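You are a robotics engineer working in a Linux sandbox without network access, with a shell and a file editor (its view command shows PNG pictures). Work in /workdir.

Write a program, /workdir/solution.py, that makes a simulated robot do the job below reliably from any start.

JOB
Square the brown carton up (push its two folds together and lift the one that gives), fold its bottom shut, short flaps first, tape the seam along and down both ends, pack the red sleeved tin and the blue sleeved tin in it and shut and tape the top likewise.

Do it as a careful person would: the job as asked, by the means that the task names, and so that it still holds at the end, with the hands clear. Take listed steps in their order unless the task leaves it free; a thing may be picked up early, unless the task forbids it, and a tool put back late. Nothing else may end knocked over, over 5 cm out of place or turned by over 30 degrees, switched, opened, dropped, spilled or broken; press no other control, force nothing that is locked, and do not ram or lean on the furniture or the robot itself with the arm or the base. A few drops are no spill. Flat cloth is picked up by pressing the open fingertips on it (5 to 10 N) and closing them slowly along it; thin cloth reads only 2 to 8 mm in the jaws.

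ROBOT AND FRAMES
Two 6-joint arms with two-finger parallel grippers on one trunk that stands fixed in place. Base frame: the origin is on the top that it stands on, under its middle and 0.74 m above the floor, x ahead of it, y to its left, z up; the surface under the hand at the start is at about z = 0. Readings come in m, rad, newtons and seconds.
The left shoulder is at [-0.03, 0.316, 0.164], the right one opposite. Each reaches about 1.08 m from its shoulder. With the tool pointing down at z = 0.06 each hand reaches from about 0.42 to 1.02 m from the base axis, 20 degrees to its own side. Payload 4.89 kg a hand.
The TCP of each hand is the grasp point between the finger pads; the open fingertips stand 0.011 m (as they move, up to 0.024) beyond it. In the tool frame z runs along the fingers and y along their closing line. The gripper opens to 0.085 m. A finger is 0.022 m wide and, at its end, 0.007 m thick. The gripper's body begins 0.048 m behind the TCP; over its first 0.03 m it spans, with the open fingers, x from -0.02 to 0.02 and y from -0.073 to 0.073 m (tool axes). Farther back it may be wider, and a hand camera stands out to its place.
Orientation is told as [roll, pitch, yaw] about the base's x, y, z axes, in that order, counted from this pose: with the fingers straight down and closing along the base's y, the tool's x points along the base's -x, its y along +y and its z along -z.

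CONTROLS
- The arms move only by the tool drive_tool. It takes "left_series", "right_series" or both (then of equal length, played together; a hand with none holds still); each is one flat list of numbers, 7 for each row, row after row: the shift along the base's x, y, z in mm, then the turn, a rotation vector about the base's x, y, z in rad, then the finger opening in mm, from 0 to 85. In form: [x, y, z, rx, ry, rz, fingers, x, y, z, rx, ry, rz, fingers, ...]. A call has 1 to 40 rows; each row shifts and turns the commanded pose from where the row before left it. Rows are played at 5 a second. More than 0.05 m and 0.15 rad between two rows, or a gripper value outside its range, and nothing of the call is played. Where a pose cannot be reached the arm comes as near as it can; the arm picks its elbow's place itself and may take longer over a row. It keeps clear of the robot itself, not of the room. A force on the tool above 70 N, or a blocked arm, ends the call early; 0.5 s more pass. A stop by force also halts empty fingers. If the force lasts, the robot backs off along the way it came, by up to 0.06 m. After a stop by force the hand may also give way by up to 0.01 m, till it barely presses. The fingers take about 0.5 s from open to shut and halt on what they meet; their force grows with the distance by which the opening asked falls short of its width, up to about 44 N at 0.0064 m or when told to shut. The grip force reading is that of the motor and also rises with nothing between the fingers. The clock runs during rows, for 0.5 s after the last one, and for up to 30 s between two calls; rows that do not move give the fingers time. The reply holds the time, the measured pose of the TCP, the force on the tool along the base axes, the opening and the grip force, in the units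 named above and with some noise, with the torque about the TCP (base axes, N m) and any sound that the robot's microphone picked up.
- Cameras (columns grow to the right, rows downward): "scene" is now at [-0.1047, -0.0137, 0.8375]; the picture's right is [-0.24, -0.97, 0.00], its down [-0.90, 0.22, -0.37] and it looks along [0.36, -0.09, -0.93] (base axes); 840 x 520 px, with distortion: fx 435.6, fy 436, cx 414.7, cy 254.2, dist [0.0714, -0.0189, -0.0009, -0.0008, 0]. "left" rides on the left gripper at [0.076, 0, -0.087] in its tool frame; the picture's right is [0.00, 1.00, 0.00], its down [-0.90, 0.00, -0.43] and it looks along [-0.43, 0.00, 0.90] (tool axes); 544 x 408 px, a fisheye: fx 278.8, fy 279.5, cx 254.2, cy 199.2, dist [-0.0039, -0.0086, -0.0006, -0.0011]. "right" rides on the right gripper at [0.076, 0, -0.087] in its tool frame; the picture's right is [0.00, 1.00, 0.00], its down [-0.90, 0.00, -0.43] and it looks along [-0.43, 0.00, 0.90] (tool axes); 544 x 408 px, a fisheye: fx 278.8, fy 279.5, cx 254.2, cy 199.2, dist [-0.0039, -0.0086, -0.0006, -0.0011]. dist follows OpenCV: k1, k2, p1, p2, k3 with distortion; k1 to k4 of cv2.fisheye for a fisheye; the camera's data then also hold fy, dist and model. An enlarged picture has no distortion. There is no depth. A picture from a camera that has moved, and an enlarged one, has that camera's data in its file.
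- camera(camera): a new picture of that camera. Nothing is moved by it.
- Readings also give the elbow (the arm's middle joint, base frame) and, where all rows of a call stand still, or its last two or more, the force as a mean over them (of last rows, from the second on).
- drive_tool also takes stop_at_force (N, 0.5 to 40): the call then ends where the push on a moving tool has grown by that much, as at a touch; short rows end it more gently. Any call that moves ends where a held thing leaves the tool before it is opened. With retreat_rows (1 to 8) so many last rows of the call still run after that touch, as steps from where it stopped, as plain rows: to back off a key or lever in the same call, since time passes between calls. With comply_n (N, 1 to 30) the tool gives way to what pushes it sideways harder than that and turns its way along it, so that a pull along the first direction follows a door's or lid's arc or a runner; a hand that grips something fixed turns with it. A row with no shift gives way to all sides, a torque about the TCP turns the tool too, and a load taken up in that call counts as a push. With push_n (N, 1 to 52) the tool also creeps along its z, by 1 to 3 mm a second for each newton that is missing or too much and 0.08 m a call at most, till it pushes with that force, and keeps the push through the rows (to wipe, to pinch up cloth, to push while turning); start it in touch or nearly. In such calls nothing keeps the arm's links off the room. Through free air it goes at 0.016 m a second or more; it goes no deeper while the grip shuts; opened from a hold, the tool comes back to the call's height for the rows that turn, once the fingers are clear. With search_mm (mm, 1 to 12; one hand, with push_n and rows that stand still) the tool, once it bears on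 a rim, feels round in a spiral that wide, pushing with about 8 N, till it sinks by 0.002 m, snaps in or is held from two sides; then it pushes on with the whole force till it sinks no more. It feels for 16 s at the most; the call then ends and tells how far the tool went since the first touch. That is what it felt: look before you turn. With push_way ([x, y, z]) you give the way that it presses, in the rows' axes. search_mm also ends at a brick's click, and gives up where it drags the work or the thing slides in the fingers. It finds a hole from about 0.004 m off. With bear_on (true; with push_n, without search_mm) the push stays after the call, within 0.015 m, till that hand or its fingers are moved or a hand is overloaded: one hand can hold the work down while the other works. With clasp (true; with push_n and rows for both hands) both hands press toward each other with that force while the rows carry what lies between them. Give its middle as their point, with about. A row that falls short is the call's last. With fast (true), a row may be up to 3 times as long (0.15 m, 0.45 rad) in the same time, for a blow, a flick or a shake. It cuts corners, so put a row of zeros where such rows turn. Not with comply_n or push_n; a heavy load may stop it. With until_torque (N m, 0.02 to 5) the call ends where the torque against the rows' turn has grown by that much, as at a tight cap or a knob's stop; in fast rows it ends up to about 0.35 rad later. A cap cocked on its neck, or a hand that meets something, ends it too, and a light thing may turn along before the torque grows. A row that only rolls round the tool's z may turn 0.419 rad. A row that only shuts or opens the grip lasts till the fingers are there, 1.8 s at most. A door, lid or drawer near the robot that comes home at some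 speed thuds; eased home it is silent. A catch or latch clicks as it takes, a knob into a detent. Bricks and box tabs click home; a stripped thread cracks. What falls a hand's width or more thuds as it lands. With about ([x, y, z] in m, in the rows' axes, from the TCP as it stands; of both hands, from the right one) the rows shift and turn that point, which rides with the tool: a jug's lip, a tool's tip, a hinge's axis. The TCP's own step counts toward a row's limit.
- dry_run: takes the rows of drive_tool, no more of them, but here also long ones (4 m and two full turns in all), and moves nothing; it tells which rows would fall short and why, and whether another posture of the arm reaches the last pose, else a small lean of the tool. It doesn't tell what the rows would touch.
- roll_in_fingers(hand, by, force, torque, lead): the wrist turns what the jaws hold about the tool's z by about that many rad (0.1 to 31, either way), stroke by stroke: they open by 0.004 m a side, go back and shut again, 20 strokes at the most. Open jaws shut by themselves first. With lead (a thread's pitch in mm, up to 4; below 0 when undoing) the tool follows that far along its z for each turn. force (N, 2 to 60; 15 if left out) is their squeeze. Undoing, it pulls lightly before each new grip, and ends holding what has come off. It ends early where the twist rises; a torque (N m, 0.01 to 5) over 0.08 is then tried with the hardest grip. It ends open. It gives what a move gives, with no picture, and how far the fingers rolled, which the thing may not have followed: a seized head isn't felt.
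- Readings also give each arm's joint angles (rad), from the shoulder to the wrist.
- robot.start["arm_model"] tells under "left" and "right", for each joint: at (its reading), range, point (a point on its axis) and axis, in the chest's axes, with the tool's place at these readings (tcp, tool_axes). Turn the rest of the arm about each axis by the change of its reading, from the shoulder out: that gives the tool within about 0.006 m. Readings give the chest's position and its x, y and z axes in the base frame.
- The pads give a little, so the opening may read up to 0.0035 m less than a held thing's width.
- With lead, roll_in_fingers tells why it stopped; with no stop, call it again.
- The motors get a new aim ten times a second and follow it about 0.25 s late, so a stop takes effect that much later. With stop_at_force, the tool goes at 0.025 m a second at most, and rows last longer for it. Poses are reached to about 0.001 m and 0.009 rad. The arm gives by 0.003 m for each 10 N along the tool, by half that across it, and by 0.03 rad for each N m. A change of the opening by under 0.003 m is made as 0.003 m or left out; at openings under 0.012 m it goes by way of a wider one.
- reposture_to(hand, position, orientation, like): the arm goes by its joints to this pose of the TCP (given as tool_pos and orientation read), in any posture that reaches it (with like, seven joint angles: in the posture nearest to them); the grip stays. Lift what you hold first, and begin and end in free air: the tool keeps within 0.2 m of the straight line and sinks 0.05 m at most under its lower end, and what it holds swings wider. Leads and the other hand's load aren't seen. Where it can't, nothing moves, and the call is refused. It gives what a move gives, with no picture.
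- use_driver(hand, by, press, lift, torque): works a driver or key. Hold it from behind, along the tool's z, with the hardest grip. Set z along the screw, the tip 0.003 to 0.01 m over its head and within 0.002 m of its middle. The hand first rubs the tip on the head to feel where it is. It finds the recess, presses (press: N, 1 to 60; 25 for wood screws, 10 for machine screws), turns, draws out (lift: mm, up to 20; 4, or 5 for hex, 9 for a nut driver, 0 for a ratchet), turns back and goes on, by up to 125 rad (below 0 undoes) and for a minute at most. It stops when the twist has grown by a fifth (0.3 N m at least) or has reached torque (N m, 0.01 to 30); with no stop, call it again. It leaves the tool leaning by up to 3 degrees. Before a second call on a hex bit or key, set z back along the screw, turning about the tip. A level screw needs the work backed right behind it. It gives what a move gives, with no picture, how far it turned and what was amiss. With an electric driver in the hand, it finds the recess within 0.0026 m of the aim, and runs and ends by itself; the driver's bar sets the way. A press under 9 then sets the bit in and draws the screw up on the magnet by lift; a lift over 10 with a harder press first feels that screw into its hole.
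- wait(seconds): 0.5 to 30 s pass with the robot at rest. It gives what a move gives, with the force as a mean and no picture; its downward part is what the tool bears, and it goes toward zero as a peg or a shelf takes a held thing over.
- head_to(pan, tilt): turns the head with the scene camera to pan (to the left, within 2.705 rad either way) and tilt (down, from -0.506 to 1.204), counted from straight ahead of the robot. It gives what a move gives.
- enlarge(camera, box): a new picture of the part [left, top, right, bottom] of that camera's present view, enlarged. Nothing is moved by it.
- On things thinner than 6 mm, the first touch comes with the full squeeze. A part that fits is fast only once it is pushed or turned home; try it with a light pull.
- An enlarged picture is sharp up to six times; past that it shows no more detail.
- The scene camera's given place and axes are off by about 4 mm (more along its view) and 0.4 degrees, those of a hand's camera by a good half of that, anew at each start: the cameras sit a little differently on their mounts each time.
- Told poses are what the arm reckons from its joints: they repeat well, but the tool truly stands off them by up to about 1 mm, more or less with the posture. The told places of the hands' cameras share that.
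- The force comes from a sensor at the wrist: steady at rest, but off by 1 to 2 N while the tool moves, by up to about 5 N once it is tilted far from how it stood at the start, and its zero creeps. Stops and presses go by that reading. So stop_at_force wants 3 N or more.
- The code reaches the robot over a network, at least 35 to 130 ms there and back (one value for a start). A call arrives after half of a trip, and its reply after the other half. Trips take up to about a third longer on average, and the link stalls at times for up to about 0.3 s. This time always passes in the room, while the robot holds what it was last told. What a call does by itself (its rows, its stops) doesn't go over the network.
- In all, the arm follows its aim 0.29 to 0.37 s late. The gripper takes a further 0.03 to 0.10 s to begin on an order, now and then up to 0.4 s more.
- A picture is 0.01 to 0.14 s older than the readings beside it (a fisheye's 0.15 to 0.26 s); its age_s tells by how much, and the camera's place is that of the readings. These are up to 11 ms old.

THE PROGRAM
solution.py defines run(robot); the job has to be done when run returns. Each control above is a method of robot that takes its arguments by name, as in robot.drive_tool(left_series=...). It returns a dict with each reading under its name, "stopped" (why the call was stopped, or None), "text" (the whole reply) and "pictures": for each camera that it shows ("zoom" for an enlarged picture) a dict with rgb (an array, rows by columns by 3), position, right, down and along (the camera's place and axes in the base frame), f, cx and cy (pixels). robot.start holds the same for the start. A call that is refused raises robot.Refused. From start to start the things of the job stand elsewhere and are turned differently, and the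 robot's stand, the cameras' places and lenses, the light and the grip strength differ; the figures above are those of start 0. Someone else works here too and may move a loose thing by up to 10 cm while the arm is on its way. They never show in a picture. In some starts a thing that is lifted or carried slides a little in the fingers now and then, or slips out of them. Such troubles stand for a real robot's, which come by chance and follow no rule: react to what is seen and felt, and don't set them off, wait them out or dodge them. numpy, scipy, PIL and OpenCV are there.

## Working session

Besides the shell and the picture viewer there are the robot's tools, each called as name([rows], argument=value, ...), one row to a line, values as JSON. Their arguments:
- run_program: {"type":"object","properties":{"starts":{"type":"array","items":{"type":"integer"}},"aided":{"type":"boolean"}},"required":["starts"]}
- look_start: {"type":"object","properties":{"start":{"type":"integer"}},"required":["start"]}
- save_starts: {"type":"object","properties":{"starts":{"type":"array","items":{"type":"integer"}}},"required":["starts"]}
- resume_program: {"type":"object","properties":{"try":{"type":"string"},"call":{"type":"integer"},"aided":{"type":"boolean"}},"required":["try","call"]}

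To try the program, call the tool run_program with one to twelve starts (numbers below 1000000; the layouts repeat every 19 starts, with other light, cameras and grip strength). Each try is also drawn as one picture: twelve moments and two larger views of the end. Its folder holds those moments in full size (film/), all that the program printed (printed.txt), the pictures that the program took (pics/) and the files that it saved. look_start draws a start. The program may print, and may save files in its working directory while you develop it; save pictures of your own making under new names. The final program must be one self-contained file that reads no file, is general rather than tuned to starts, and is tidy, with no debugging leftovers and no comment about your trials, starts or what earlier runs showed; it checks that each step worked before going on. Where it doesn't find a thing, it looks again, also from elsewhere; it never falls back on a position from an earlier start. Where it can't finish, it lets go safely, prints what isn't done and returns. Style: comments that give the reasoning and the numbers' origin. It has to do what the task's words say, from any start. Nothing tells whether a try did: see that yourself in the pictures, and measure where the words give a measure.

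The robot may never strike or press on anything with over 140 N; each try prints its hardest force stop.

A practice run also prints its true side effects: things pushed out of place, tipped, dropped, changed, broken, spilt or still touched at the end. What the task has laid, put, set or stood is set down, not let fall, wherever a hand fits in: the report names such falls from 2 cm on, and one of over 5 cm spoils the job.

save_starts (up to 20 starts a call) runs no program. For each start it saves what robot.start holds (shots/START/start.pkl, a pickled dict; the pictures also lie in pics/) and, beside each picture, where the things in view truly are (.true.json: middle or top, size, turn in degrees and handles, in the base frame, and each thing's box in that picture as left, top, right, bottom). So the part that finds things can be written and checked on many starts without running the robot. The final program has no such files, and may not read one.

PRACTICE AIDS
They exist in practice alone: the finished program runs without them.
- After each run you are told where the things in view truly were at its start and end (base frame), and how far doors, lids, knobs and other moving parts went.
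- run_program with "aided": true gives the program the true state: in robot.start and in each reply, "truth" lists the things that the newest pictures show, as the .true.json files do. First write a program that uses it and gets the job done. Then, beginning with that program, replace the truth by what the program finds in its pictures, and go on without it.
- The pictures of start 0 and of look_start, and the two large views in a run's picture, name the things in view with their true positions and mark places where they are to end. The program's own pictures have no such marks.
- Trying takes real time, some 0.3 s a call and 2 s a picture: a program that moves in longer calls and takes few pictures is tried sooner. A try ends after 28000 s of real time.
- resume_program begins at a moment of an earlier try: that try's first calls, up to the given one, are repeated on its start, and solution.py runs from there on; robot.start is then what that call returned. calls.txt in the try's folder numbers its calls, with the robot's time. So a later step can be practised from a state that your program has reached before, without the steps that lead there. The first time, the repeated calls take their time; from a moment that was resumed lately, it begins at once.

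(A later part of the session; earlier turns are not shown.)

```bash
cd /workdir; cat src/e_job.py
```

```text
# ------------------------------------------------------------------------------------------ plans

def tin_grip(lean, camera):
    """The tool in a tin's frame: across it, the fingertips 18 mm down its sides, leant along it."""
    return pose(Z * (2 * TIN[2] + 0.002), leaning(X, lean, camera * X))


def gun_grip(lean, camera, at):
    """The tool in the gun's frame: across the handle, leant towards the nose."""
    return pose([at, HANDLE_LINE, 0.032], leaning(X, lean, camera * X))


# The gun's handle lies too near the right arm's base for an upright hand, so that hand leans over the
# roll, the farther back the more it leans. For taping the left hand comes from behind the handle.
FETCH_GRIPS = [gun_grip(lean, camera, at) for lean, at in ((30, -0.058), (15, -0.05), (40, -0.07), (50, -0.085))
               for camera in (1, -1)]
TAPING_GRIPS = [gun_grip(lean, 1, -0.05) for lean in (-25, -18, -33)]
UPRIGHT_TIN_GRIPS = [tin_grip(0, camera) for camera in (1, -1)]
TIN_GRIPS = [tin_grip(lean, camera) for lean in (0, 15, -15, 30, -30) for camera in (1, -1)]
JAWS = {"gun": 0.05, **{name: OPEN for name in TINS}}   # the opening with which the hand comes
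APPROACH = 0.08   # a grip is lined up from this far back, where the hand's camera sees the thing whole

LEG = 0.058       # how far the tape goes down each end wall, as the leaflet draws it
START_TILT, END_TILT, CUT_TILT = 5, 50, 36


def reaching(place, grip):
    """The tool lined up before a grip, at it, and lifted."""
    return [drawn_back(place @ grip, APPROACH), place @ grip, raised(place @ grip, 0.05)]


def gun_pose(along, height, tilt):
    """In the box's ground frame, the gun with its roller's middle there, its handle tilted ahead of upright."""
    nose, roll_side = -Z * cos(tilt) - X * sin(tilt), Z * sin(tilt) - X * cos(tilt)
    return placed(ROLLER, np.array([along, 0, height]), np.column_stack([nose, roll_side, np.cross(nose, roll_side)]))


def taping_outline(box, grip):
    """The tool's main poses in taping: five while a hand holds ahead of it, then five with that hand behind."""
    top = box.top()
    wall, over = OUTER[0] + ROLLER_RADIUS, top + ROLLER_RADIUS
    return [box.ground() @ gun_pose(*where) @ grip for where in (
        (-wall - 0.03, top - LEG, START_TILT), (-wall, top - LEG, START_TILT), (-wall, top - 0.03, START_TILT),
        (-wall, over, START_TILT), (-0.07, over, START_TILT + 5), (0.06, over, 40), (wall, over, END_TILT),
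        (wall, top - LEG, END_TILT), (wall, top - LEG, CUT_TILT), (wall + 0.03, top - LEG, CUT_TILT))]


def fold_edge(flat, lean, side, along, height):
    """A half open hand beside a fold, touching it with the fingertips' inner edges only.

    Flat finger faces would pinch both layers of card and lock the fold.
    """
    rotation = leaning(side * X, lean, side * X)
    return flat @ touching(np.array([along, 0, height]), rotation, 0.05, -side * X)


def fixed_fold_hand(flat, gap, height=0.004, lean=10):
    return fold_edge(flat, lean, -1, FIXED_FOLD - gap, height)


def giving_fold_hand(flat, angle, gap, lift):
    """The hand at the fold that gives, when the narrow wall under it stands at this angle."""
    return fold_edge(flat, 15, 1, INNER[0] + 2 * INNER[1] * cos(angle) + gap, CARD + 2 * INNER[1] * sin(angle) + lift)


def lying_box(flat):
    return Box(flat @ pose(0 * Z, turn(X, -90)))


def flap_hand(ground, hinge, outward, rotation, angle, radius=0.055):
    """Shut fingertips on the outside of a flap that is folded in by this angle."""
    push = -outward * cos(angle) - Z * sin(angle)
    point = hinge + (Z * cos(angle) - outward * sin(angle)) * radius - push * CARD
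    return ground @ touching(point, rotation, SHUT, push)


def least_room(*moves):
    return min(move.room for move in moves)


class Planner:
    """Chooses places on the table and the hands' moves. Nothing here moves the robot."""

    def __init__(self, cell):
        self.cell = cell
        self.left, self.right = cell.arms

    @contextmanager
    def supposing(self, without=(), **blocks):
        """For a while, reckon with these blocks too, and without those named."""
        kept = self.cell.blocks
        self.cell.blocks = {name: part for name, part in {**kept, **blocks}.items() if name not in without}
        try:
            yield
        finally:
            self.cell.blocks = kept

    def floor_room(self, frames, balls, skip=()):
        """For each pose, the least room of these balls, laid out from it, on the table."""
        centres = apply(np.reshape(frames, (-1, 4, 4)), balls[:, :3])
        return self.cell.room_at(np.concatenate([centres, balls[:, 3:] + 0 * centres[..., :1]], -1), skip).min(-1)

    @staticmethod
    def best(candidates, room_of, what):
        """The first candidate with room enough, else the roomiest of the first thirty."""
        rooms = []
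        for candidate in candidates[:30]:
            try:
                rooms.append(room_of(candidate))
            except Trouble:
                rooms.append(0)
            if rooms[-1] > 0.012:
                break
        if max(rooms, default=0) <= 0:
            raise Trouble(f"no room {what}")
        return candidates[np.argmax(rooms)]

    def carrying(self, arms, name, place, grips, spots):
        """The move that takes a loose thing to one of the spots, earlier ones by preference."""
        def moves():
            return [Move(reaching(place, grip) + reaching(spot, grip), spot) for spot in spots for grip in grips]

        arm = max(arms, key=lambda arm: self.cell.merit(self.cell.rate(arm, moves(), JAWS[name], work=name)).max(initial=-1))
        return self.cell.choose(arm, moves(), JAWS[name], work=name)

    def tin_spots(self, name, place, reserved):
        """Free spots for a tin where the left hand can take it upright; none if it lies on one now."""
        outline = footprint(-TIN[0], TIN[0], TIN[1])

        def is_clear(frames):
            points = apply(frames, outline[:, :3])
            return np.min([block_distance(points, *block).min(-1) for block in reserved], 0) > 0.015

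        def is_handy(frames):
            moves = [Move(reaching(frame, grip)) for frame in frames for grip in UPRIGHT_TIN_GRIPS]
            return self.cell.rate(self.left, moves, OPEN, work=name).reshape(-1, 2).max(1) > 0.008

        if is_clear(place[None])[0] and is_handy([place])[0]:
            return []
        spots = np.array([on_table(*spot) for spot in product(sweep(0, 0.56, 0.01), sweep(-0.2, 0.35, 0.01), (0, 45, 90, 135))])
        spots = spots[is_clear(spots)]
        room = self.floor_room(spots, np.vstack([outline, footprint(-0.01, 0.01, OPEN / 2)]), [name])
        order = np.argsort(-np.minimum(room, 0.025) + 0.02 * norm(spots[:, :3, 3] - place[:3, 3]))
        spots = spots[order[room[order] > 0.01][:400]]
        spots = spots[is_handy(spots)]
        if not len(spots):
            raise Trouble(f"no free spot for the {name}")
        return [spot @ on_table(0, 0, yaw) for spot in spots[:20] for yaw in (0, 180)]

    def gun_spot(self, box, grip, home):
        """The right hand's move that lays the gun where the left hand can take it by its taping grip."""
        spots = np.array([on_table(*spot) for spot in product(sweep(0.18, 0.42, 0.02), sweep(-0.58, -0.2, 0.02), range(105, 300, 15))])
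        with self.supposing(box=box.roofed()):
            spots = spots[self.floor_room(spots, GUN_BALLS, ["gun"]) > 0.012]
            # The box is still to be turned over, so the gun had best lie well away from it.
            gaps = block_distance(apply(spots, GUN_BALLS[:, :3]), box.ground(), OUTER).min(-1) - 0.035
            spots, gaps = spots[gaps > 0.03], gaps[gaps > 0.03]
            room = self.cell.rate(self.left, [Move(reaching(spot, grip)) for spot in spots], JAWS["gun"], work="gun")
            order = np.argsort(-np.minimum(room, PLENTY) - 0.05 * np.minimum(gaps, 0.1))
            order = order[room[order] > 0][:40]
            move = self.carrying([self.right], "gun", home, FETCH_GRIPS, spots[order])
        move.room = min(move.room, room[norm((spots - move.way).reshape(-1, 16)).argmin()])
        return move

    def taping_site(self, gun):
        """Where the box is to stand, with the left hand's grip on the gun and the gun's spot.

        The seam has to lie about diagonal, so that the left arm has the gun at its own side.
        """
        sites = [on_table(*site) for site in product(sweep(0.24, 0.32, 0.02), sweep(-0.2, 0.01, 0.015), (45, 35, 55))]
        sites.sort(key=lambda site: norm((table_place(site) - [0.28, 0, 45]) * [1, 0.7, 0.003]))
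        with self.supposing(without=["carton", *TINS]):
            free = self.floor_room(sites, footprint(-0.125, 0.125, OUTER[1])) > 0.02

            def room_of(candidate):
                site, grip = candidate
                upside_down, upright = Box(site @ pose(0 * Z, turn(X, 180))), Box(site, (-1,))
                return least_room(*self.taping(upside_down, grip), *self.taping(upright, grip), self.gun_spot(upside_down, grip, gun))

            site, grip = self.best(list(product(np.array(sites)[free], TAPING_GRIPS)), room_of, "to tape the box")
            return site, grip, self.gun_spot(Box(site @ pose(0 * Z, turn(X, 180))), grip, gun).way

    def squaring(self, flat, slide):
        """The outlines of both hands' moves in squaring, the carton sliding lengthwise between them."""
        slid = flat @ pose(X * slide)
        fixed = Move([fixed_fold_hand(flat, 0.012, 0.06), fixed_fold_hand(flat, 0.012),
                      fixed_fold_hand(slid, 0.003, 0.0095, 25), fixed_fold_hand(slid, 0.03, 0.05, 25)])
        giving = Move([giving_fold_hand(flat, 2, 0.012, 0.05), giving_fold_hand(flat, 2, 0.012, 0),
                       *[giving_fold_hand(slid, angle, 0, 0) for angle in (65, 90, 135)]])
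        return fixed, giving

    def squaring_site(self, flat, taping_site):
        """Where the flat carton is to lie, and how far it is to slide as it opens."""
        sites = [on_table(*site) for site in product(sweep(0.18, 0.33, 0.015), sweep(-0.2, 0.14, 0.02), (-90, -80, -70, -60, -100))]
        with self.supposing(without=["carton", *TINS]):
            free = self.floor_room(sites, footprint(FIXED_FOLD - 0.02, GIVING_FOLD + 0.02, FLAT_HALF_WIDTH), ["mounts"]) > 0.015
            candidates = list(product([flat, *np.array(sites)[free]], (0, 0.04, -0.04, 0.08, -0.08)))
            pairs = [self.squaring(*candidate) for candidate in candidates]
            room = np.min([self.cell.rate(arm, [pair[k] for pair in pairs], 0.05) for k, arm in enumerate(self.cell.arms)], 0)
            ends = np.array([site @ pose(X * slide) for site, slide in candidates])
            room = np.minimum(room, self.floor_room(ends, footprint(FIXED_FOLD - 0.04, INNER[0], FLAT_HALF_WIDTH), ["mounts"]))
            # Best of all it stays where it is, and ends near the taping site.
            cost = [0.3 * norm(end[:3, 3] - taping_site[:3, 3]) + 0.1 * abs(slide) + 0.04 * (site is not flat)
                    + 0.1 * norm(site[:3, 3] - flat[:3, 3]) for end, (site, slide) in zip(ends, candidates)]
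            order = np.argsort(cost - 4 * np.minimum(room, 0.015))
            order = order[room[order] > 0]
            return candidates[self.best(order, lambda k: min(room[k], least_room(*self.standing_up(lying_box(ends[k]), taping_site))),
                                        "to square the carton")]

    def dragging(self, flat, site):
        """One hand's move that slides the flat carton under two fingertips."""
        outline, start, goal = footprint(FIXED_FOLD, GIVING_FOLD, FLAT_HALF_WIDTH), table_place(flat), table_place(site)
        goal[2] = start[2] + wrapped(goal[2] - start[2])
        corners = find_path(lambda places: self.floor_room([on_table(*place) for place in places], outline, ["carton", "mounts"]),
                            start, goal, np.array([0.05, 0.05, 15]), 0.01)
        last = goal - corners[-2]   # the carton lags behind the soft fingertips by 4 mm and 5 degrees
        corners[-1] = goal + [*0.004 * unit(last[:2] + 1e-9), np.clip(last[2], -5, 5)]
        way = [on_table(*place) for a, b in zip(corners, corners[1:]) for place in np.linspace(a, b, 5)]

        def moves():
            holds = [touching(np.array([at, 0, 0.011]), leaning(X, lean, camera * X), OPEN, -Z)
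                     for at in (0.04, 0, 0.09) for lean in (0, -15, 15, -30, 30) for camera in (1, -1)]
            return [Move([raised(flat @ hold, 0.06), *[place @ hold for place in way], raised(way[-1] @ hold, 0.06)]) for hold in holds]

        arm = max(self.cell.arms, key=lambda arm: self.cell.merit(self.cell.rate(arm, moves(), OPEN, work="carton")).max())
        return self.cell.choose(arm, moves(), OPEN, work="carton")

    def rolling(self, box, axis, senses, end_at):
        """Both hands' moves that roll the clasped box a quarter turn about its own x or y axis.

        One hand's two fingertips turn it, the other's shut tips are the pivot. `senses` are the
        directions that will do; its middle ends over the point `end_at`.
        """
        middle, half, about = box.frame[:3, 3], OUTER @ axis, box.frame[:3, :3] @ axis
        leftward = about * np.sign(about[1])

        def carried(sense):
            """The box's poses: lifted 12 mm, turned with its lowest corner at that height, set down."""
            frames = [pose(middle + (end_at - middle) * (X + Y) * share, turn(about, 90 * sense * share) @ box.frame[:3, :3])
                      for share in sweep(0, 1, 1 / 12)]
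            frames = [raised(frame, 0.012 - box.lowest(frame)) for frame in frames]
            return [box.frame] + frames + [raised(frames[-1], -0.012)]

        def clasping(frames, outward, cone, swing, opening):
            rotation = axes(-outward * cos(cone) - turn(leftward, swing) @ Z * sin(cone), outward)
            tool = touching(middle + outward * (half - 0.002), rotation, opening, -outward)   # 2 mm each make 5 N
            steps = np.array(frames) @ inverse(box.frame)
            poses = [step @ tool if opening else pose(apply(step, middle) - middle) @ tool for step in steps]
            clear, away = pose(outward * 0.02), pose(outward * 0.04 + Z * 0.02)
            return Move([away @ poses[0], clear @ poses[0], *poses, clear @ poses[-1], away @ poses[-1]], (frames[-1], sense))

        pairs = []
        for turner, sense in product(self.cell.arms, senses):
            frames, choices = carried(sense), []
            for arm, outward in ((self.left, leftward), (self.right, -leftward)):
                if arm is turner:   # it swings through a quarter turn, so it starts 45 degrees back
                    opening, swings = 0.06, np.array([0, 15, -15, 30, -30]) - 45 * sense * np.sign(about[1])
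                else:
                    opening, swings = SHUT, (0, 25, -25, 50, -50)
                choices += [[clasping(frames, outward, cone, swing, opening) for cone in (56, 48, 64) for swing in swings], opening]
< truncated lines 261-394 >
...               continue   # it has been moved: line up anew
            above, tool, lifted = reaching(seen, move.way)
            cell.drive({arm: [above, drawn_back(tool, 0.05)]})
            cell.drive({arm: [tool]}, 0.006, guard=12)
            cell.grip(arm, SHUT)
            if abs(arm.width - width) < 0.007:
                self.forget(name)
                arm.load = load_of(name, move.way)
                cell.drive({arm: [lifted]}, 0.015)
                return move.way, seen
            cell.grip(arm, opening)
            cell.drive({arm: [above]})
        raise Trouble(f"could not grip the {name}")

    def put(self, arm, name, grip, place):
        """Set a held thing down on the table and let go."""
        cell, (above, tool, lifted) = self.cell, reaching(place, grip)
        cell.travel(arm, lifted)
        cell.drive({arm: [raised(tool, 0.02)]}, 0.02)
        cell.drive({arm: [tool]}, 0.004, guard=25)
        cell.grip(arm, 0.05 if name == "gun" else arm.width + 0.016)
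        arm.load = NO_LOAD
        self.set_place(name, place)
        cell.drive({arm: [above]}, 0.025)

    def carry(self, arms, name, grips, spots):
        """Take a loose thing to one of the spots; return where it was."""
        move = self.plan.carrying(arms, name, self.places[name], grips, spots)
        grip, place = self.pick(move.arm, name, grips, move.way)
        self.put(move.arm, name, grip, move.way)
        return place

    # ---- making room

    def choose_sites(self):
        self.taping_site, self.taping_grip, self.gun_spot = self.plan.taping_site(self.places["gun"])
        self.squaring_site = self.plan.squaring_site(self.places["carton"], self.taping_site)

    def park_tins(self):
        """Move each tin that is in the carton's way, or that the left hand cannot take upright."""
        flat, (site, slide) = self.places["carton"], self.squaring_site
        reserved = [*blocks_of("carton", site), *blocks_of("carton", blend(flat, site, 0.5)), *blocks_of("gun", self.gun_spot),
                    (site @ pose(X * (min(slide, 0) + FIXED_FOLD)), np.array([0.04, FLAT_HALF_WIDTH, 0.01])),
                    (self.taping_site, np.array([0.135, 0.1, 0.01]))]
        for name in sorted(TINS, key=lambda name: -self.places[name][0, 3]):
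            spots = self.plan.tin_spots(name, self.places[name], reserved)
            if spots:
                self.carry(self.cell.arms, name, TIN_GRIPS, spots)

    def drag_carton(self):
        """Slide the flat carton to the squaring site."""
        cell, site = self.cell, self.squaring_site[0]
        for _ in range(TRIES + 1):
            if (apart(self.places["carton"], site) < np.array([0.01, 0.08])).all():
                return
            move = self.plan.dragging(self.places["carton"], site)
            arm, poses = move.arm, move.poses
            cell.begin(move)
            unloaded = arm.force
            cell.drive({arm: [raised(poses[1], 0.002)]}, 0.015)
            cell.press(arm, -Z, 10, 0.0003, unloaded)
            sunk = arm.aim[2, 3] - poses[1][2, 3]
            cell.drive({arm: [raised(tool, sunk) for tool in poses[1:-1]]}, 0.012, 0.05)
            cell.drive({arm: poses[-1:]}, 0.02)
            self.set_place("carton", site)
            self.set_place("carton", self.eyes.flat_carton(site))
        raise Trouble("could not slide the carton to a free place")

    # ---- squaring and turning

    def square(self):
        """Push the folds together, lift the one that gives, and fold it past square so that it stays."""
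        cell, left, right, flat, slide = self.cell, self.left, self.right, self.places["carton"], self.squaring_site[1]
        slid = flat @ pose(X * slide)

        def arc(frame, first, last, gap, lift):
            return [giving_fold_hand(frame, angle, gap, lift) for angle in sweep(first, last, 5)]

        fixed, giving = self.plan.squaring(flat, slide)
        with self.plan.supposing(without=["carton"]):
            pair = cell.choose_pair([fixed], 0.05, [giving], 0.05, "carton")
        cell.begin(*pair)
        cell.drive({left: [fixed_fold_hand(flat, 0.012)], right: arc(flat, 2, 2, 0.012, 0.002)}, 0.008, guard=15)
        cell.drive({left: [fixed_fold_hand(flat, -0.003)], right: arc(flat, 2, 2, -0.003, 0.002)}, 0.002)   # about 12 N
        cell.drive({right: arc(flat, 2, 10, -0.003, 0.002)}, 0.003)
        cell.drive({right: arc(flat, 15, 60, -0.002, 0.001)}, 0.01)
        cell.drive({left: [fixed_fold_hand(slid, -0.002)], right: arc(slid, 60, 60, -0.002, 0.001)}, 0.008)
        # The left fingers lean out of the rising wall's way; then the right ones, which now sit in the
        # notch of their fold, hold the box down alone.
        cell.drive({left: [fixed_fold_hand(slid, 0.003, 0.0095, 25)], right: arc(slid, 65, 90, 0, -0.001)}, 0.012)
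        cell.drive({right: arc(slid, 90, 90, 0, -0.005)}, 0.002)
        cell.drive({left: [fixed_fold_hand(slid, 0.015, 0.012, 25), fixed.poses[-1]]}, 0.015)
        self.forget("carton")
        self.set_box(lying_box(slid))
        cell.fold_back(left)
        # The creases spring back by about 45 degrees, less the longer they are held.
        cell.drive({right: [giving_fold_hand(slid, angle, 0, -0.004 * (135 - angle) / 45) for angle in sweep(95, 135, 5)]}, 0.01)
        cell.wait(5)
        cell.drive({right: arc(slid, 130, 80, 0, 0.001) + arc(slid, 80, 80, 0.02, 0.04)}, 0.012)
        self.look_at_box()

    def look_at_box(self):
        self.cell.fold_back(*self.cell.arms)
        self.set_box(self.eyes.box(self.box))

    def roll(self, pair):
        """Clasp the box, roll it a quarter turn and set it down; return the sense of the roll."""
        cell, (frame, sense) = self.cell, pair[0].way
        cell.begin(*pair)
        for first, last, step in ((1, 2, 0.02), (2, 3, 0.003), (3, -3, 0.015), (-3, -2, 0.003), (-2, -1, 0.005), (-1, None, 0.02)):
            cell.play(pair, first, last, step)
        self.set_box(Box(frame, self.box.shut))
        self.look_at_box()
        return sense

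    def stand_bottom_up(self):
        self.roll(self.plan.standing_up(self.box, self.taping_site))

    def turn_over(self):
        sense = self.roll(self.plan.rolling(self.box, Y, (1, -1), self.taping_site[:3, 3]))
        self.roll(self.plan.rolling(self.box, Y, (sense,), self.taping_site[:3, 3]))

    def steer(self):
        """Slide the standing box to the taping site."""
        cell, site = self.cell, self.taping_site
        for _ in range(TRIES):
            if (apart(self.box.ground(), site) < np.array([0.012, 0.07])).all():
                return
            move = self.plan.steering(self.box, site)
            cell.begin(move)
            cell.play([move], 1, 2, 0.008, guard=6)
            cell.grip(self.left, 0.012)
            cell.grip(self.left, SHUT)
            cell.play([move], 2, -1, 0.01, 0.06)
            cell.grip(self.left, 0.03)
            cell.play([move], -1, None, 0.02)
            self.set_box(Box(site @ inverse(self.box.ground()) @ self.box.frame, self.box.shut))
            self.look_at_box()
        raise Trouble("could not slide the box to the taping site")

    # ---- flaps

    def fold_short_flaps(self):
        """Fold the short flaps well past flat; they spring back to about 70 degrees."""
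        cell, pair = self.cell, self.plan.short_folding(self.box)
        cell.begin(*pair)
        cell.play(pair, 1, 2, 0.008, guard=6)
        cell.play(pair, 2, -3, 0.006)
        cell.wait(2)
        cell.play(pair, -3, None, 0.015)

    def fold_long_flaps(self):
        """Fold the long flaps over the short ones; they spring back to about 50 degrees.

        A long flap would jam on the edge of a short one that stands up, so the right hand holds both
        short flaps down until a long one covers them. Its crease takes more force than the table's
        friction holds, so the left hand pinches that flap and turns it, which also keeps the box in place.
        """
        cell, left, right = self.cell, self.left, self.right
        pinch, hold, first, second = self.plan.long_folding(self.box)
        cell.begin(pinch, hold)
        cell.play([pinch], 1, 2, 0.008, guard=6)
        cell.grip(left, 0.012)
        cell.grip(left, SHUT)
        cell.drive({right: [raised(hold.poses[1], 0.045)]}, 0.02)
        cell.play([hold], 1, 2, 0.005, guard=15)
        cell.play([pinch], 2, -3, 0.006, 0.07)
        cell.play([hold], 0, 1, 0.02)
        for move in first, second:
            cell.begin(move, staying=cell.other(move.arm))
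            unloaded = move.arm.force
            cell.play([move], 1, 2, 0.02)
            cell.play([move], 2, -3, 0.005, guard=15)
            cell.press(move.arm, -Z, 10, 0.0003, unloaded)
            if move is first:
                cell.play([pinch], -3, -1, 0.006, 0.07)
                cell.grip(left, 0.02)
                cell.play([pinch], -1, None, 0.015)
        cell.play([first, second], -3, None, 0.015)
        cell.blocks["box"] = self.box.roofed()

    # ---- tape

    def fetch_gun(self):
        """The right hand lays the gun where the left one can take it."""
        self.gun_home = self.carry([self.right], "gun", FETCH_GRIPS, [self.gun_spot])

    def return_gun(self):
        self.carry([self.right], "gun", FETCH_GRIPS, [self.gun_home])

    def tape(self):
        """One strip up the near end wall, along the seam and down the far end wall, cut there."""
        cell, left, right, top, grip = self.cell, self.left, self.right, self.box.top(), self.taping_grip
        ground, (_, ahead, behind) = self.box.ground(), self.plan.taping(self.box, grip)
        wall, over = OUTER[0] + ROLLER_RADIUS, top + ROLLER_RADIUS
        self.pick(left, "gun", [grip])

        def tool(along, height, tilt, push=0 * Z):
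            """The tool pose for the roller there, advanced by as much as arm and grip give under `push`."""
            gun = ground @ gun_pose(along, height, tilt)
            lever, push = apply(gun, ROLLER) - apply(gun, grip[:3, 3]), ground[:3, :3] @ push
            return pose(0.0003 * push + 0.04 * np.cross(np.cross(lever, push), lever)) @ gun @ grip

        def roller():
            return apply(inverse(ground) @ left.tool @ inverse(grip), ROLLER)

        def stroke(way, *stations):
            """Roll through stations (along, height, tilt, force), pressing that way; return the aim's last offset."""
            offset, direction = np.eye(4), ground[:3, :3] @ way
            for *where, force in stations:
                goal = tool(*where, force * way)
                cell.drive({left: [offset @ goal]}, 0.005, settle=True)
                cell.press(left, direction, force, (goal - tool(*where))[:3, 3] @ direction / force, unloaded)
                offset = pose((left.aim - goal)[:3, 3])
            return offset

        def hold_down(move):
            cell.begin(move, staying=left)
            free = right.force
            cell.drive({right: [raised(move.poses[1], -0.004)]}, 0.008, settle=True)
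            cell.press(right, -Z, 16, 0.0003, free)

        cell.travel(left, tool(-wall - 0.03, top - LEG - 0.006, START_TILT))
        hold_down(ahead)
        unloaded = left.force
        # The tape takes from 3 N on. The grip bears 0.9 N m, which sets the forces that go with each tilt.
        stroke(X, *[(-wall, top - depth, START_TILT, 5.7) for depth in (LEG + 0.006, 0.035, 0.006)])
        ground = ground @ pose(X * (roller()[0] + wall - 0.002))   # where the wall was felt; the pads gave 2 mm
        cell.drive({left: [tool(-wall + 0.009, over + 0.004, START_TILT), tool(-0.095, over + 0.004, START_TILT)]}, 0.003)
        offset = stroke(-Z, (-0.095, over, START_TILT, 11), (-0.07, over, START_TILT + 5, 11))
        grip = pose(-X * offset[2, 3]) @ grip   # the hand sits that much nearer the nose than it meant to
        cell.play([ahead], 0, 1, 0.02)
        cell.fold_back(right)
        offset = stroke(-Z, (-0.05, over, 16, 11), (-0.02, over, 24, 10), (0.02, over, 32, 9), (0.06, over, 40, 8))
        cell.blocks["box"] = self.box.body()
        hold_down(behind)
        # Pushed down on the edge, the roller would wedge there and shove the box, so it goes round it free.
        cell.drive({left: [offset @ tool(0.098, over, END_TILT, -7 * Z), tool(wall - 0.007, over - 0.003, END_TILT),
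                           tool(wall + 0.001, over - 0.009, END_TILT), tool(wall + 0.002, top - 0.012, END_TILT)]}, 0.004)
        offset = stroke(-X, *[(wall, top - depth, END_TILT, 5.5) for depth in (0.012, 0.035, LEG)])
        for tilt in sweep(46, CUT_TILT, 2):   # standing the gun up brings its blade to the tape
            cell.heard = ""
            cell.drive({left: [offset @ tool(wall, top - LEG, tilt, -4.7 * X)]}, 0.005, 0.03)
            if "snap" in cell.heard:
                break
        cell.drive({left: [tool(wall + 0.03, top - LEG, tilt)]}, 0.008)
        cell.play([behind], 0, 1, 0.02)
        self.set_box(Box(self.box.frame, self.box.shut + (round(self.box.frame[2, 2]),)))
        self.put(left, "gun", grip, self.gun_spot)
        self.look_at_box()

    # ---- packing

    def pack(self, name, side):
        """Lay a tin lengthwise in one half of the box."""
        cell, left, move = self.cell, self.left, self.plan.packing(self.box, side)
        above, inside, aside, down, *shove = move.poses
        self.pick(left, name, UPRIGHT_TIN_GRIPS)
        cell.travel(left, above)
        cell.drive({left: [inside, aside]}, 0.008, 0.05, guard=8)
        cell.drive({left: [down]}, 0.005, guard=12)
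        cell.grip(left, left.width + 0.006)
        left.load = NO_LOAD
        cell.drive({left: [aside]}, 0.015)
        if name == TINS[0]:   # only with this one against the wall is there room for the fingers round the other
            cell.grip(left, SHUT)
            cell.drive({left: shove}, 0.008, 0.04, guard=10)
        cell.drive({left: [inside, above]}, 0.015, 0.08)
        self.look_at_box()

    # ---- the whole

    def steps(self):
        return [("find the things", self.survey), ("plan", self.choose_sites), ("clear a place", self.park_tins),
                ("slide the carton there", self.drag_carton), ("square the carton", self.square),
                ("stand it bottom up", self.stand_bottom_up), ("steer", self.steer), ("fetch the gun", self.fetch_gun),
                ("short flaps", self.fold_short_flaps), ("long flaps", self.fold_long_flaps), ("tape the bottom", self.tape),
                ("turn the box over", self.turn_over), ("steer", self.steer), ("pack the red tin", lambda: self.pack("red tin", 1)),
                ("pack the blue tin", lambda: self.pack("blue tin", -1)), ("steer", self.steer),
                ("short flaps", self.fold_short_flaps), ("long flaps", self.fold_long_flaps), ("tape the top", self.tape),
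                ("put the gun back", self.return_gun)]


def run(robot):
    job = Job(robot)
    for what, step in job.steps():
        print("step:", what)
        step()
```

```bash
cd /workdir; sed -n 258,398p src/e_job.py
```

```text
                else:
                    opening, swings = SHUT, (0, 25, -25, 50, -50)
                choices += [[clasping(frames, outward, cone, swing, opening) for cone in (56, 48, 64) for swing in swings], opening]
            with self.supposing(box=box.solid()), suppress(Trouble):
                pairs.append(self.cell.choose_pair(*choices, "box"))
        if not pairs:
            raise Trouble("the arms have no room to roll the box")
        return pairs[self.cell.merit(np.array([least_room(*pair) for pair in pairs])).argmax()]

    def standing_up(self, box, site):
        return self.rolling(box, X, (-1,), (box.frame[:3, 3] + site[:3, 3]) / 2)

    def steering(self, box, site):
        """The left hand's move that slides the standing box to a site, holding it by an upright long flap."""
        ground, rim, moves = box.ground(), box.top() - CARD + FLAP, []
        for side, lean, camera in product((1, -1), (0, 15, -15, 30, -30), (1, -1)):
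            grip = pose([0, side * (INNER[1] + CARD / 2), rim - 0.012], leaning(X, lean, camera * X))
            way = [blend(ground, site, share) @ grip for share in sweep(0, 1, 0.25)]
            moves.append(Move([drawn_back(way[0], 0.06), *way, drawn_back(way[-1], 0.06)]))
        return self.cell.choose(self.left, moves, 0.04, work="box")

    def short_folding(self, box):
        """Both hands' moves that fold a short flap each, so that their pushes cancel."""
        ground, top = box.ground(), box.top()

        def moves(outward):
            hinge, found = outward * INNER[0] + Z * (top - 2 * CARD), []
            for lean, aside, camera in product((20, 10, 30), (0, 10, -10), (1, -1)):
                rotation = turn(X, aside) @ leaning(outward, lean, camera * outward)
                poses = [flap_hand(ground, hinge, outward, rotation, angle) for angle in (-20, *sweep(0, 120, 10), 90, 50)]
                found.append(Move([raised(poses[0], 0.05), *poses, raised(poses[-1], 0.06)]))
            return found

        with self.supposing(box=box.body(*[([0, side * INNER[1], top], [INNER[0], CARD, FLAP]) for side in (1, -1)])):
            return self.cell.choose_pair(moves(X), SHUT, moves(-X), SHUT, "box")

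    def long_folding(self, box):
        """The moves that turn one long flap by its corner, hold the short ones down meanwhile, and shut each long one."""
        ground, top = box.ground(), box.top()

        def shutting(outward):
            hinge, found = outward * INNER[1] + Z * (top - CARD), []
            for lean, aside, camera in product((35, 25, 45), (0, 20, -20), (outward, -outward, X, -X)):
                rotation = turn(Y, aside) @ leaning(outward, lean, camera)
                poses = [flap_hand(ground, hinge, outward, rotation, angle) for angle in (-20, *sweep(-5, 93, 10), 60, 30)]
                found.append(Move([pose(ground[:3, :3] @ outward * 0.03 + Z * 0.03) @ poses[0], *poses, raised(poses[-1], 0.06)]))
            return found

        hinge, pinches = ground @ pose([0, INNER[1], top - CARD]), []
        for lean, camera in product((62, 55, 70), (1, -1)):   # leant that far, the gripper's links stay beyond the box's end
            grip = pose([INNER[0] - 0.012, CARD / 2, 0.05], leaning(X, lean, camera * X))
            poses = [hinge @ pose(0 * Z, turn(X, angle)) @ grip for angle in (*sweep(0, 48, 8), 32, 18)]
            pinches.append(Move([drawn_back(poses[0], 0.06), *poses, drawn_back(poses[-1], 0.06)]))
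        holds = [ground @ touching(np.array([0, -0.03, top - 2 * CARD]), leaning(-Y, lean, camera * Y), OPEN, -Z)
                 for lean, camera in product((0, 5), (-1, 1))]
        with self.supposing(box=box.body(*[([0, side * INNER[1], top], [INNER[0], CARD, FLAP]) for side in (1, -1)])):
            pinch, hold = self.cell.choose_pair(pinches, 0.03, [Move([raised(hold, 0.11), hold]) for hold in holds], OPEN, "box")
        with self.supposing(box=box.body()):
            right = self.cell.choose(self.right, shutting(-Y), SHUT, work="box", beside=pinch.balls[-4:])
            return pinch, hold, right, self.cell.choose(self.left, shutting(Y), SHUT, work="box", beside=right.balls[-4:])

    def taping(self, box, grip):
        """The outline of the left hand's move with the gun, and the right hand's holds ahead of it and behind it."""
        def holds(places, yaws):
            """The open hand across the seam, a fingertip on each long flap."""
            tools = [box.ground() @ touching(np.array([at, 0, box.top()]), turn(Z, yaw) @ leaning(X, lean, camera * X), 0.065, -Z)
                     for at, yaw, lean, camera in product(places, yaws, (40, 25, 55, 10), (1, -1))]
            return [Move([raised(tool, 0.07), tool]) for tool in tools]

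        with self.supposing(without=["gun"], box=box.body()):
            taper = self.cell.choose(self.left, [Move(taping_outline(box, grip))], HANDLE_WIDTH, load_of("gun", grip), "box")
        with self.supposing(without=["gun"], box=box.body()):
            ahead = self.cell.choose(self.right, holds((0.05, 0.07, 0.03), (-20, -35, 0, -50)), 0.065, work="box", beside=taper.balls[:5])
            behind = self.cell.choose(self.right, holds((-0.075, -0.06), (180, 165, 195, 150, 210)), 0.065, work="box", beside=taper.balls[5:])
        return taper, ahead, behind

    def packing(self, box, side):
        """The left hand's move that lays a tin lengthwise in one half of the box, and then pushes it to the wall.

        The knuckles are nearly as wide as the box, so the hand goes in upright along its middle and
        then swings about them. It keeps 2 cm off the middle, to leave room for its camera.
        """
        ground, floor, rim, moves = box.ground(), 2 * CARD, box.top() - CARD + FLAP, []
        for camera in (1, -1):
            upright = ground @ pose(-0.02 * camera * X + Z * floor) @ tin_grip(0, camera)
            knuckles = ground @ pose(Z * (upright[2, 3] + 0.095))
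            moves.append(Move([raised(knuckles @ pose(0 * Z, turn(X, side * swing)) @ inverse(knuckles) @ upright, height)
                               for swing, height in ((0, rim + 0.02), (0, 0.05), (13, 0.046), (13, 0.004), (-10, 0.046), (-10, 0.002), (5.5, 0.002))]))
        with self.supposing(box=box.walls()):
            return self.cell.choose(self.left, moves, 2 * TIN[1], work="box")


# -------------------------------------------------------------------------------------------- job

TRIES = 3


class Job:
    """The steps of the job, and where the things are believed to be."""

    def __init__(self, robot):
        self.cell = Cell(robot)
        self.eyes, self.plan = Eyes(self.cell), Planner(self.cell)
        self.left, self.right = self.cell.arms
        self.places = {}   # of the loose things on the table
        self.box = self.taping_site = self.taping_grip = self.gun_spot = self.gun_home = self.squaring_site = None

    # ---- loose things

    def set_place(self, name, place):
        self.places[name] = place
        self.cell.blocks[name] = blocks_of(name, place)

    def forget(self, name):
        del self.places[name], self.cell.blocks[name]

    def set_box(self, box):
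        self.box = box
        self.cell.blocks["box"] = box.solid()

    def survey(self):
        for name, place in self.eyes.survey().items():
            self.set_place(name, place)

    def pick(self, arm, name, grips, spot=None):
        """Take up a loose thing by the best of the grips with which it can also be set down on `spot`."""
        cell = self.cell
        width, opening = HANDLE_WIDTH if name == "gun" else 2 * TIN[1], JAWS[name]
        for _ in range(2 * TRIES):
            place = self.places[name]
            moves = [Move(reaching(place, grip) + ([] if spot is None else reaching(spot, grip)), grip) for grip in grips]
            move = cell.choose(arm, moves, opening, work=name)
            cell.begin(move)
            seen = self.eyes.loose_thing(name, self.places, arm)
            self.set_place(name, seen)
            if (apart(seen, place) > np.array([0.025, 0.25])).any():
                continue   # it has been moved: line up anew
            above, tool, lifted = reaching(seen, move.way)
            cell.drive({arm: [above, drawn_back(tool, 0.05)]})
            cell.drive({arm: [tool]}, 0.006, guard=12)
            cell.grip(arm, SHUT)
```

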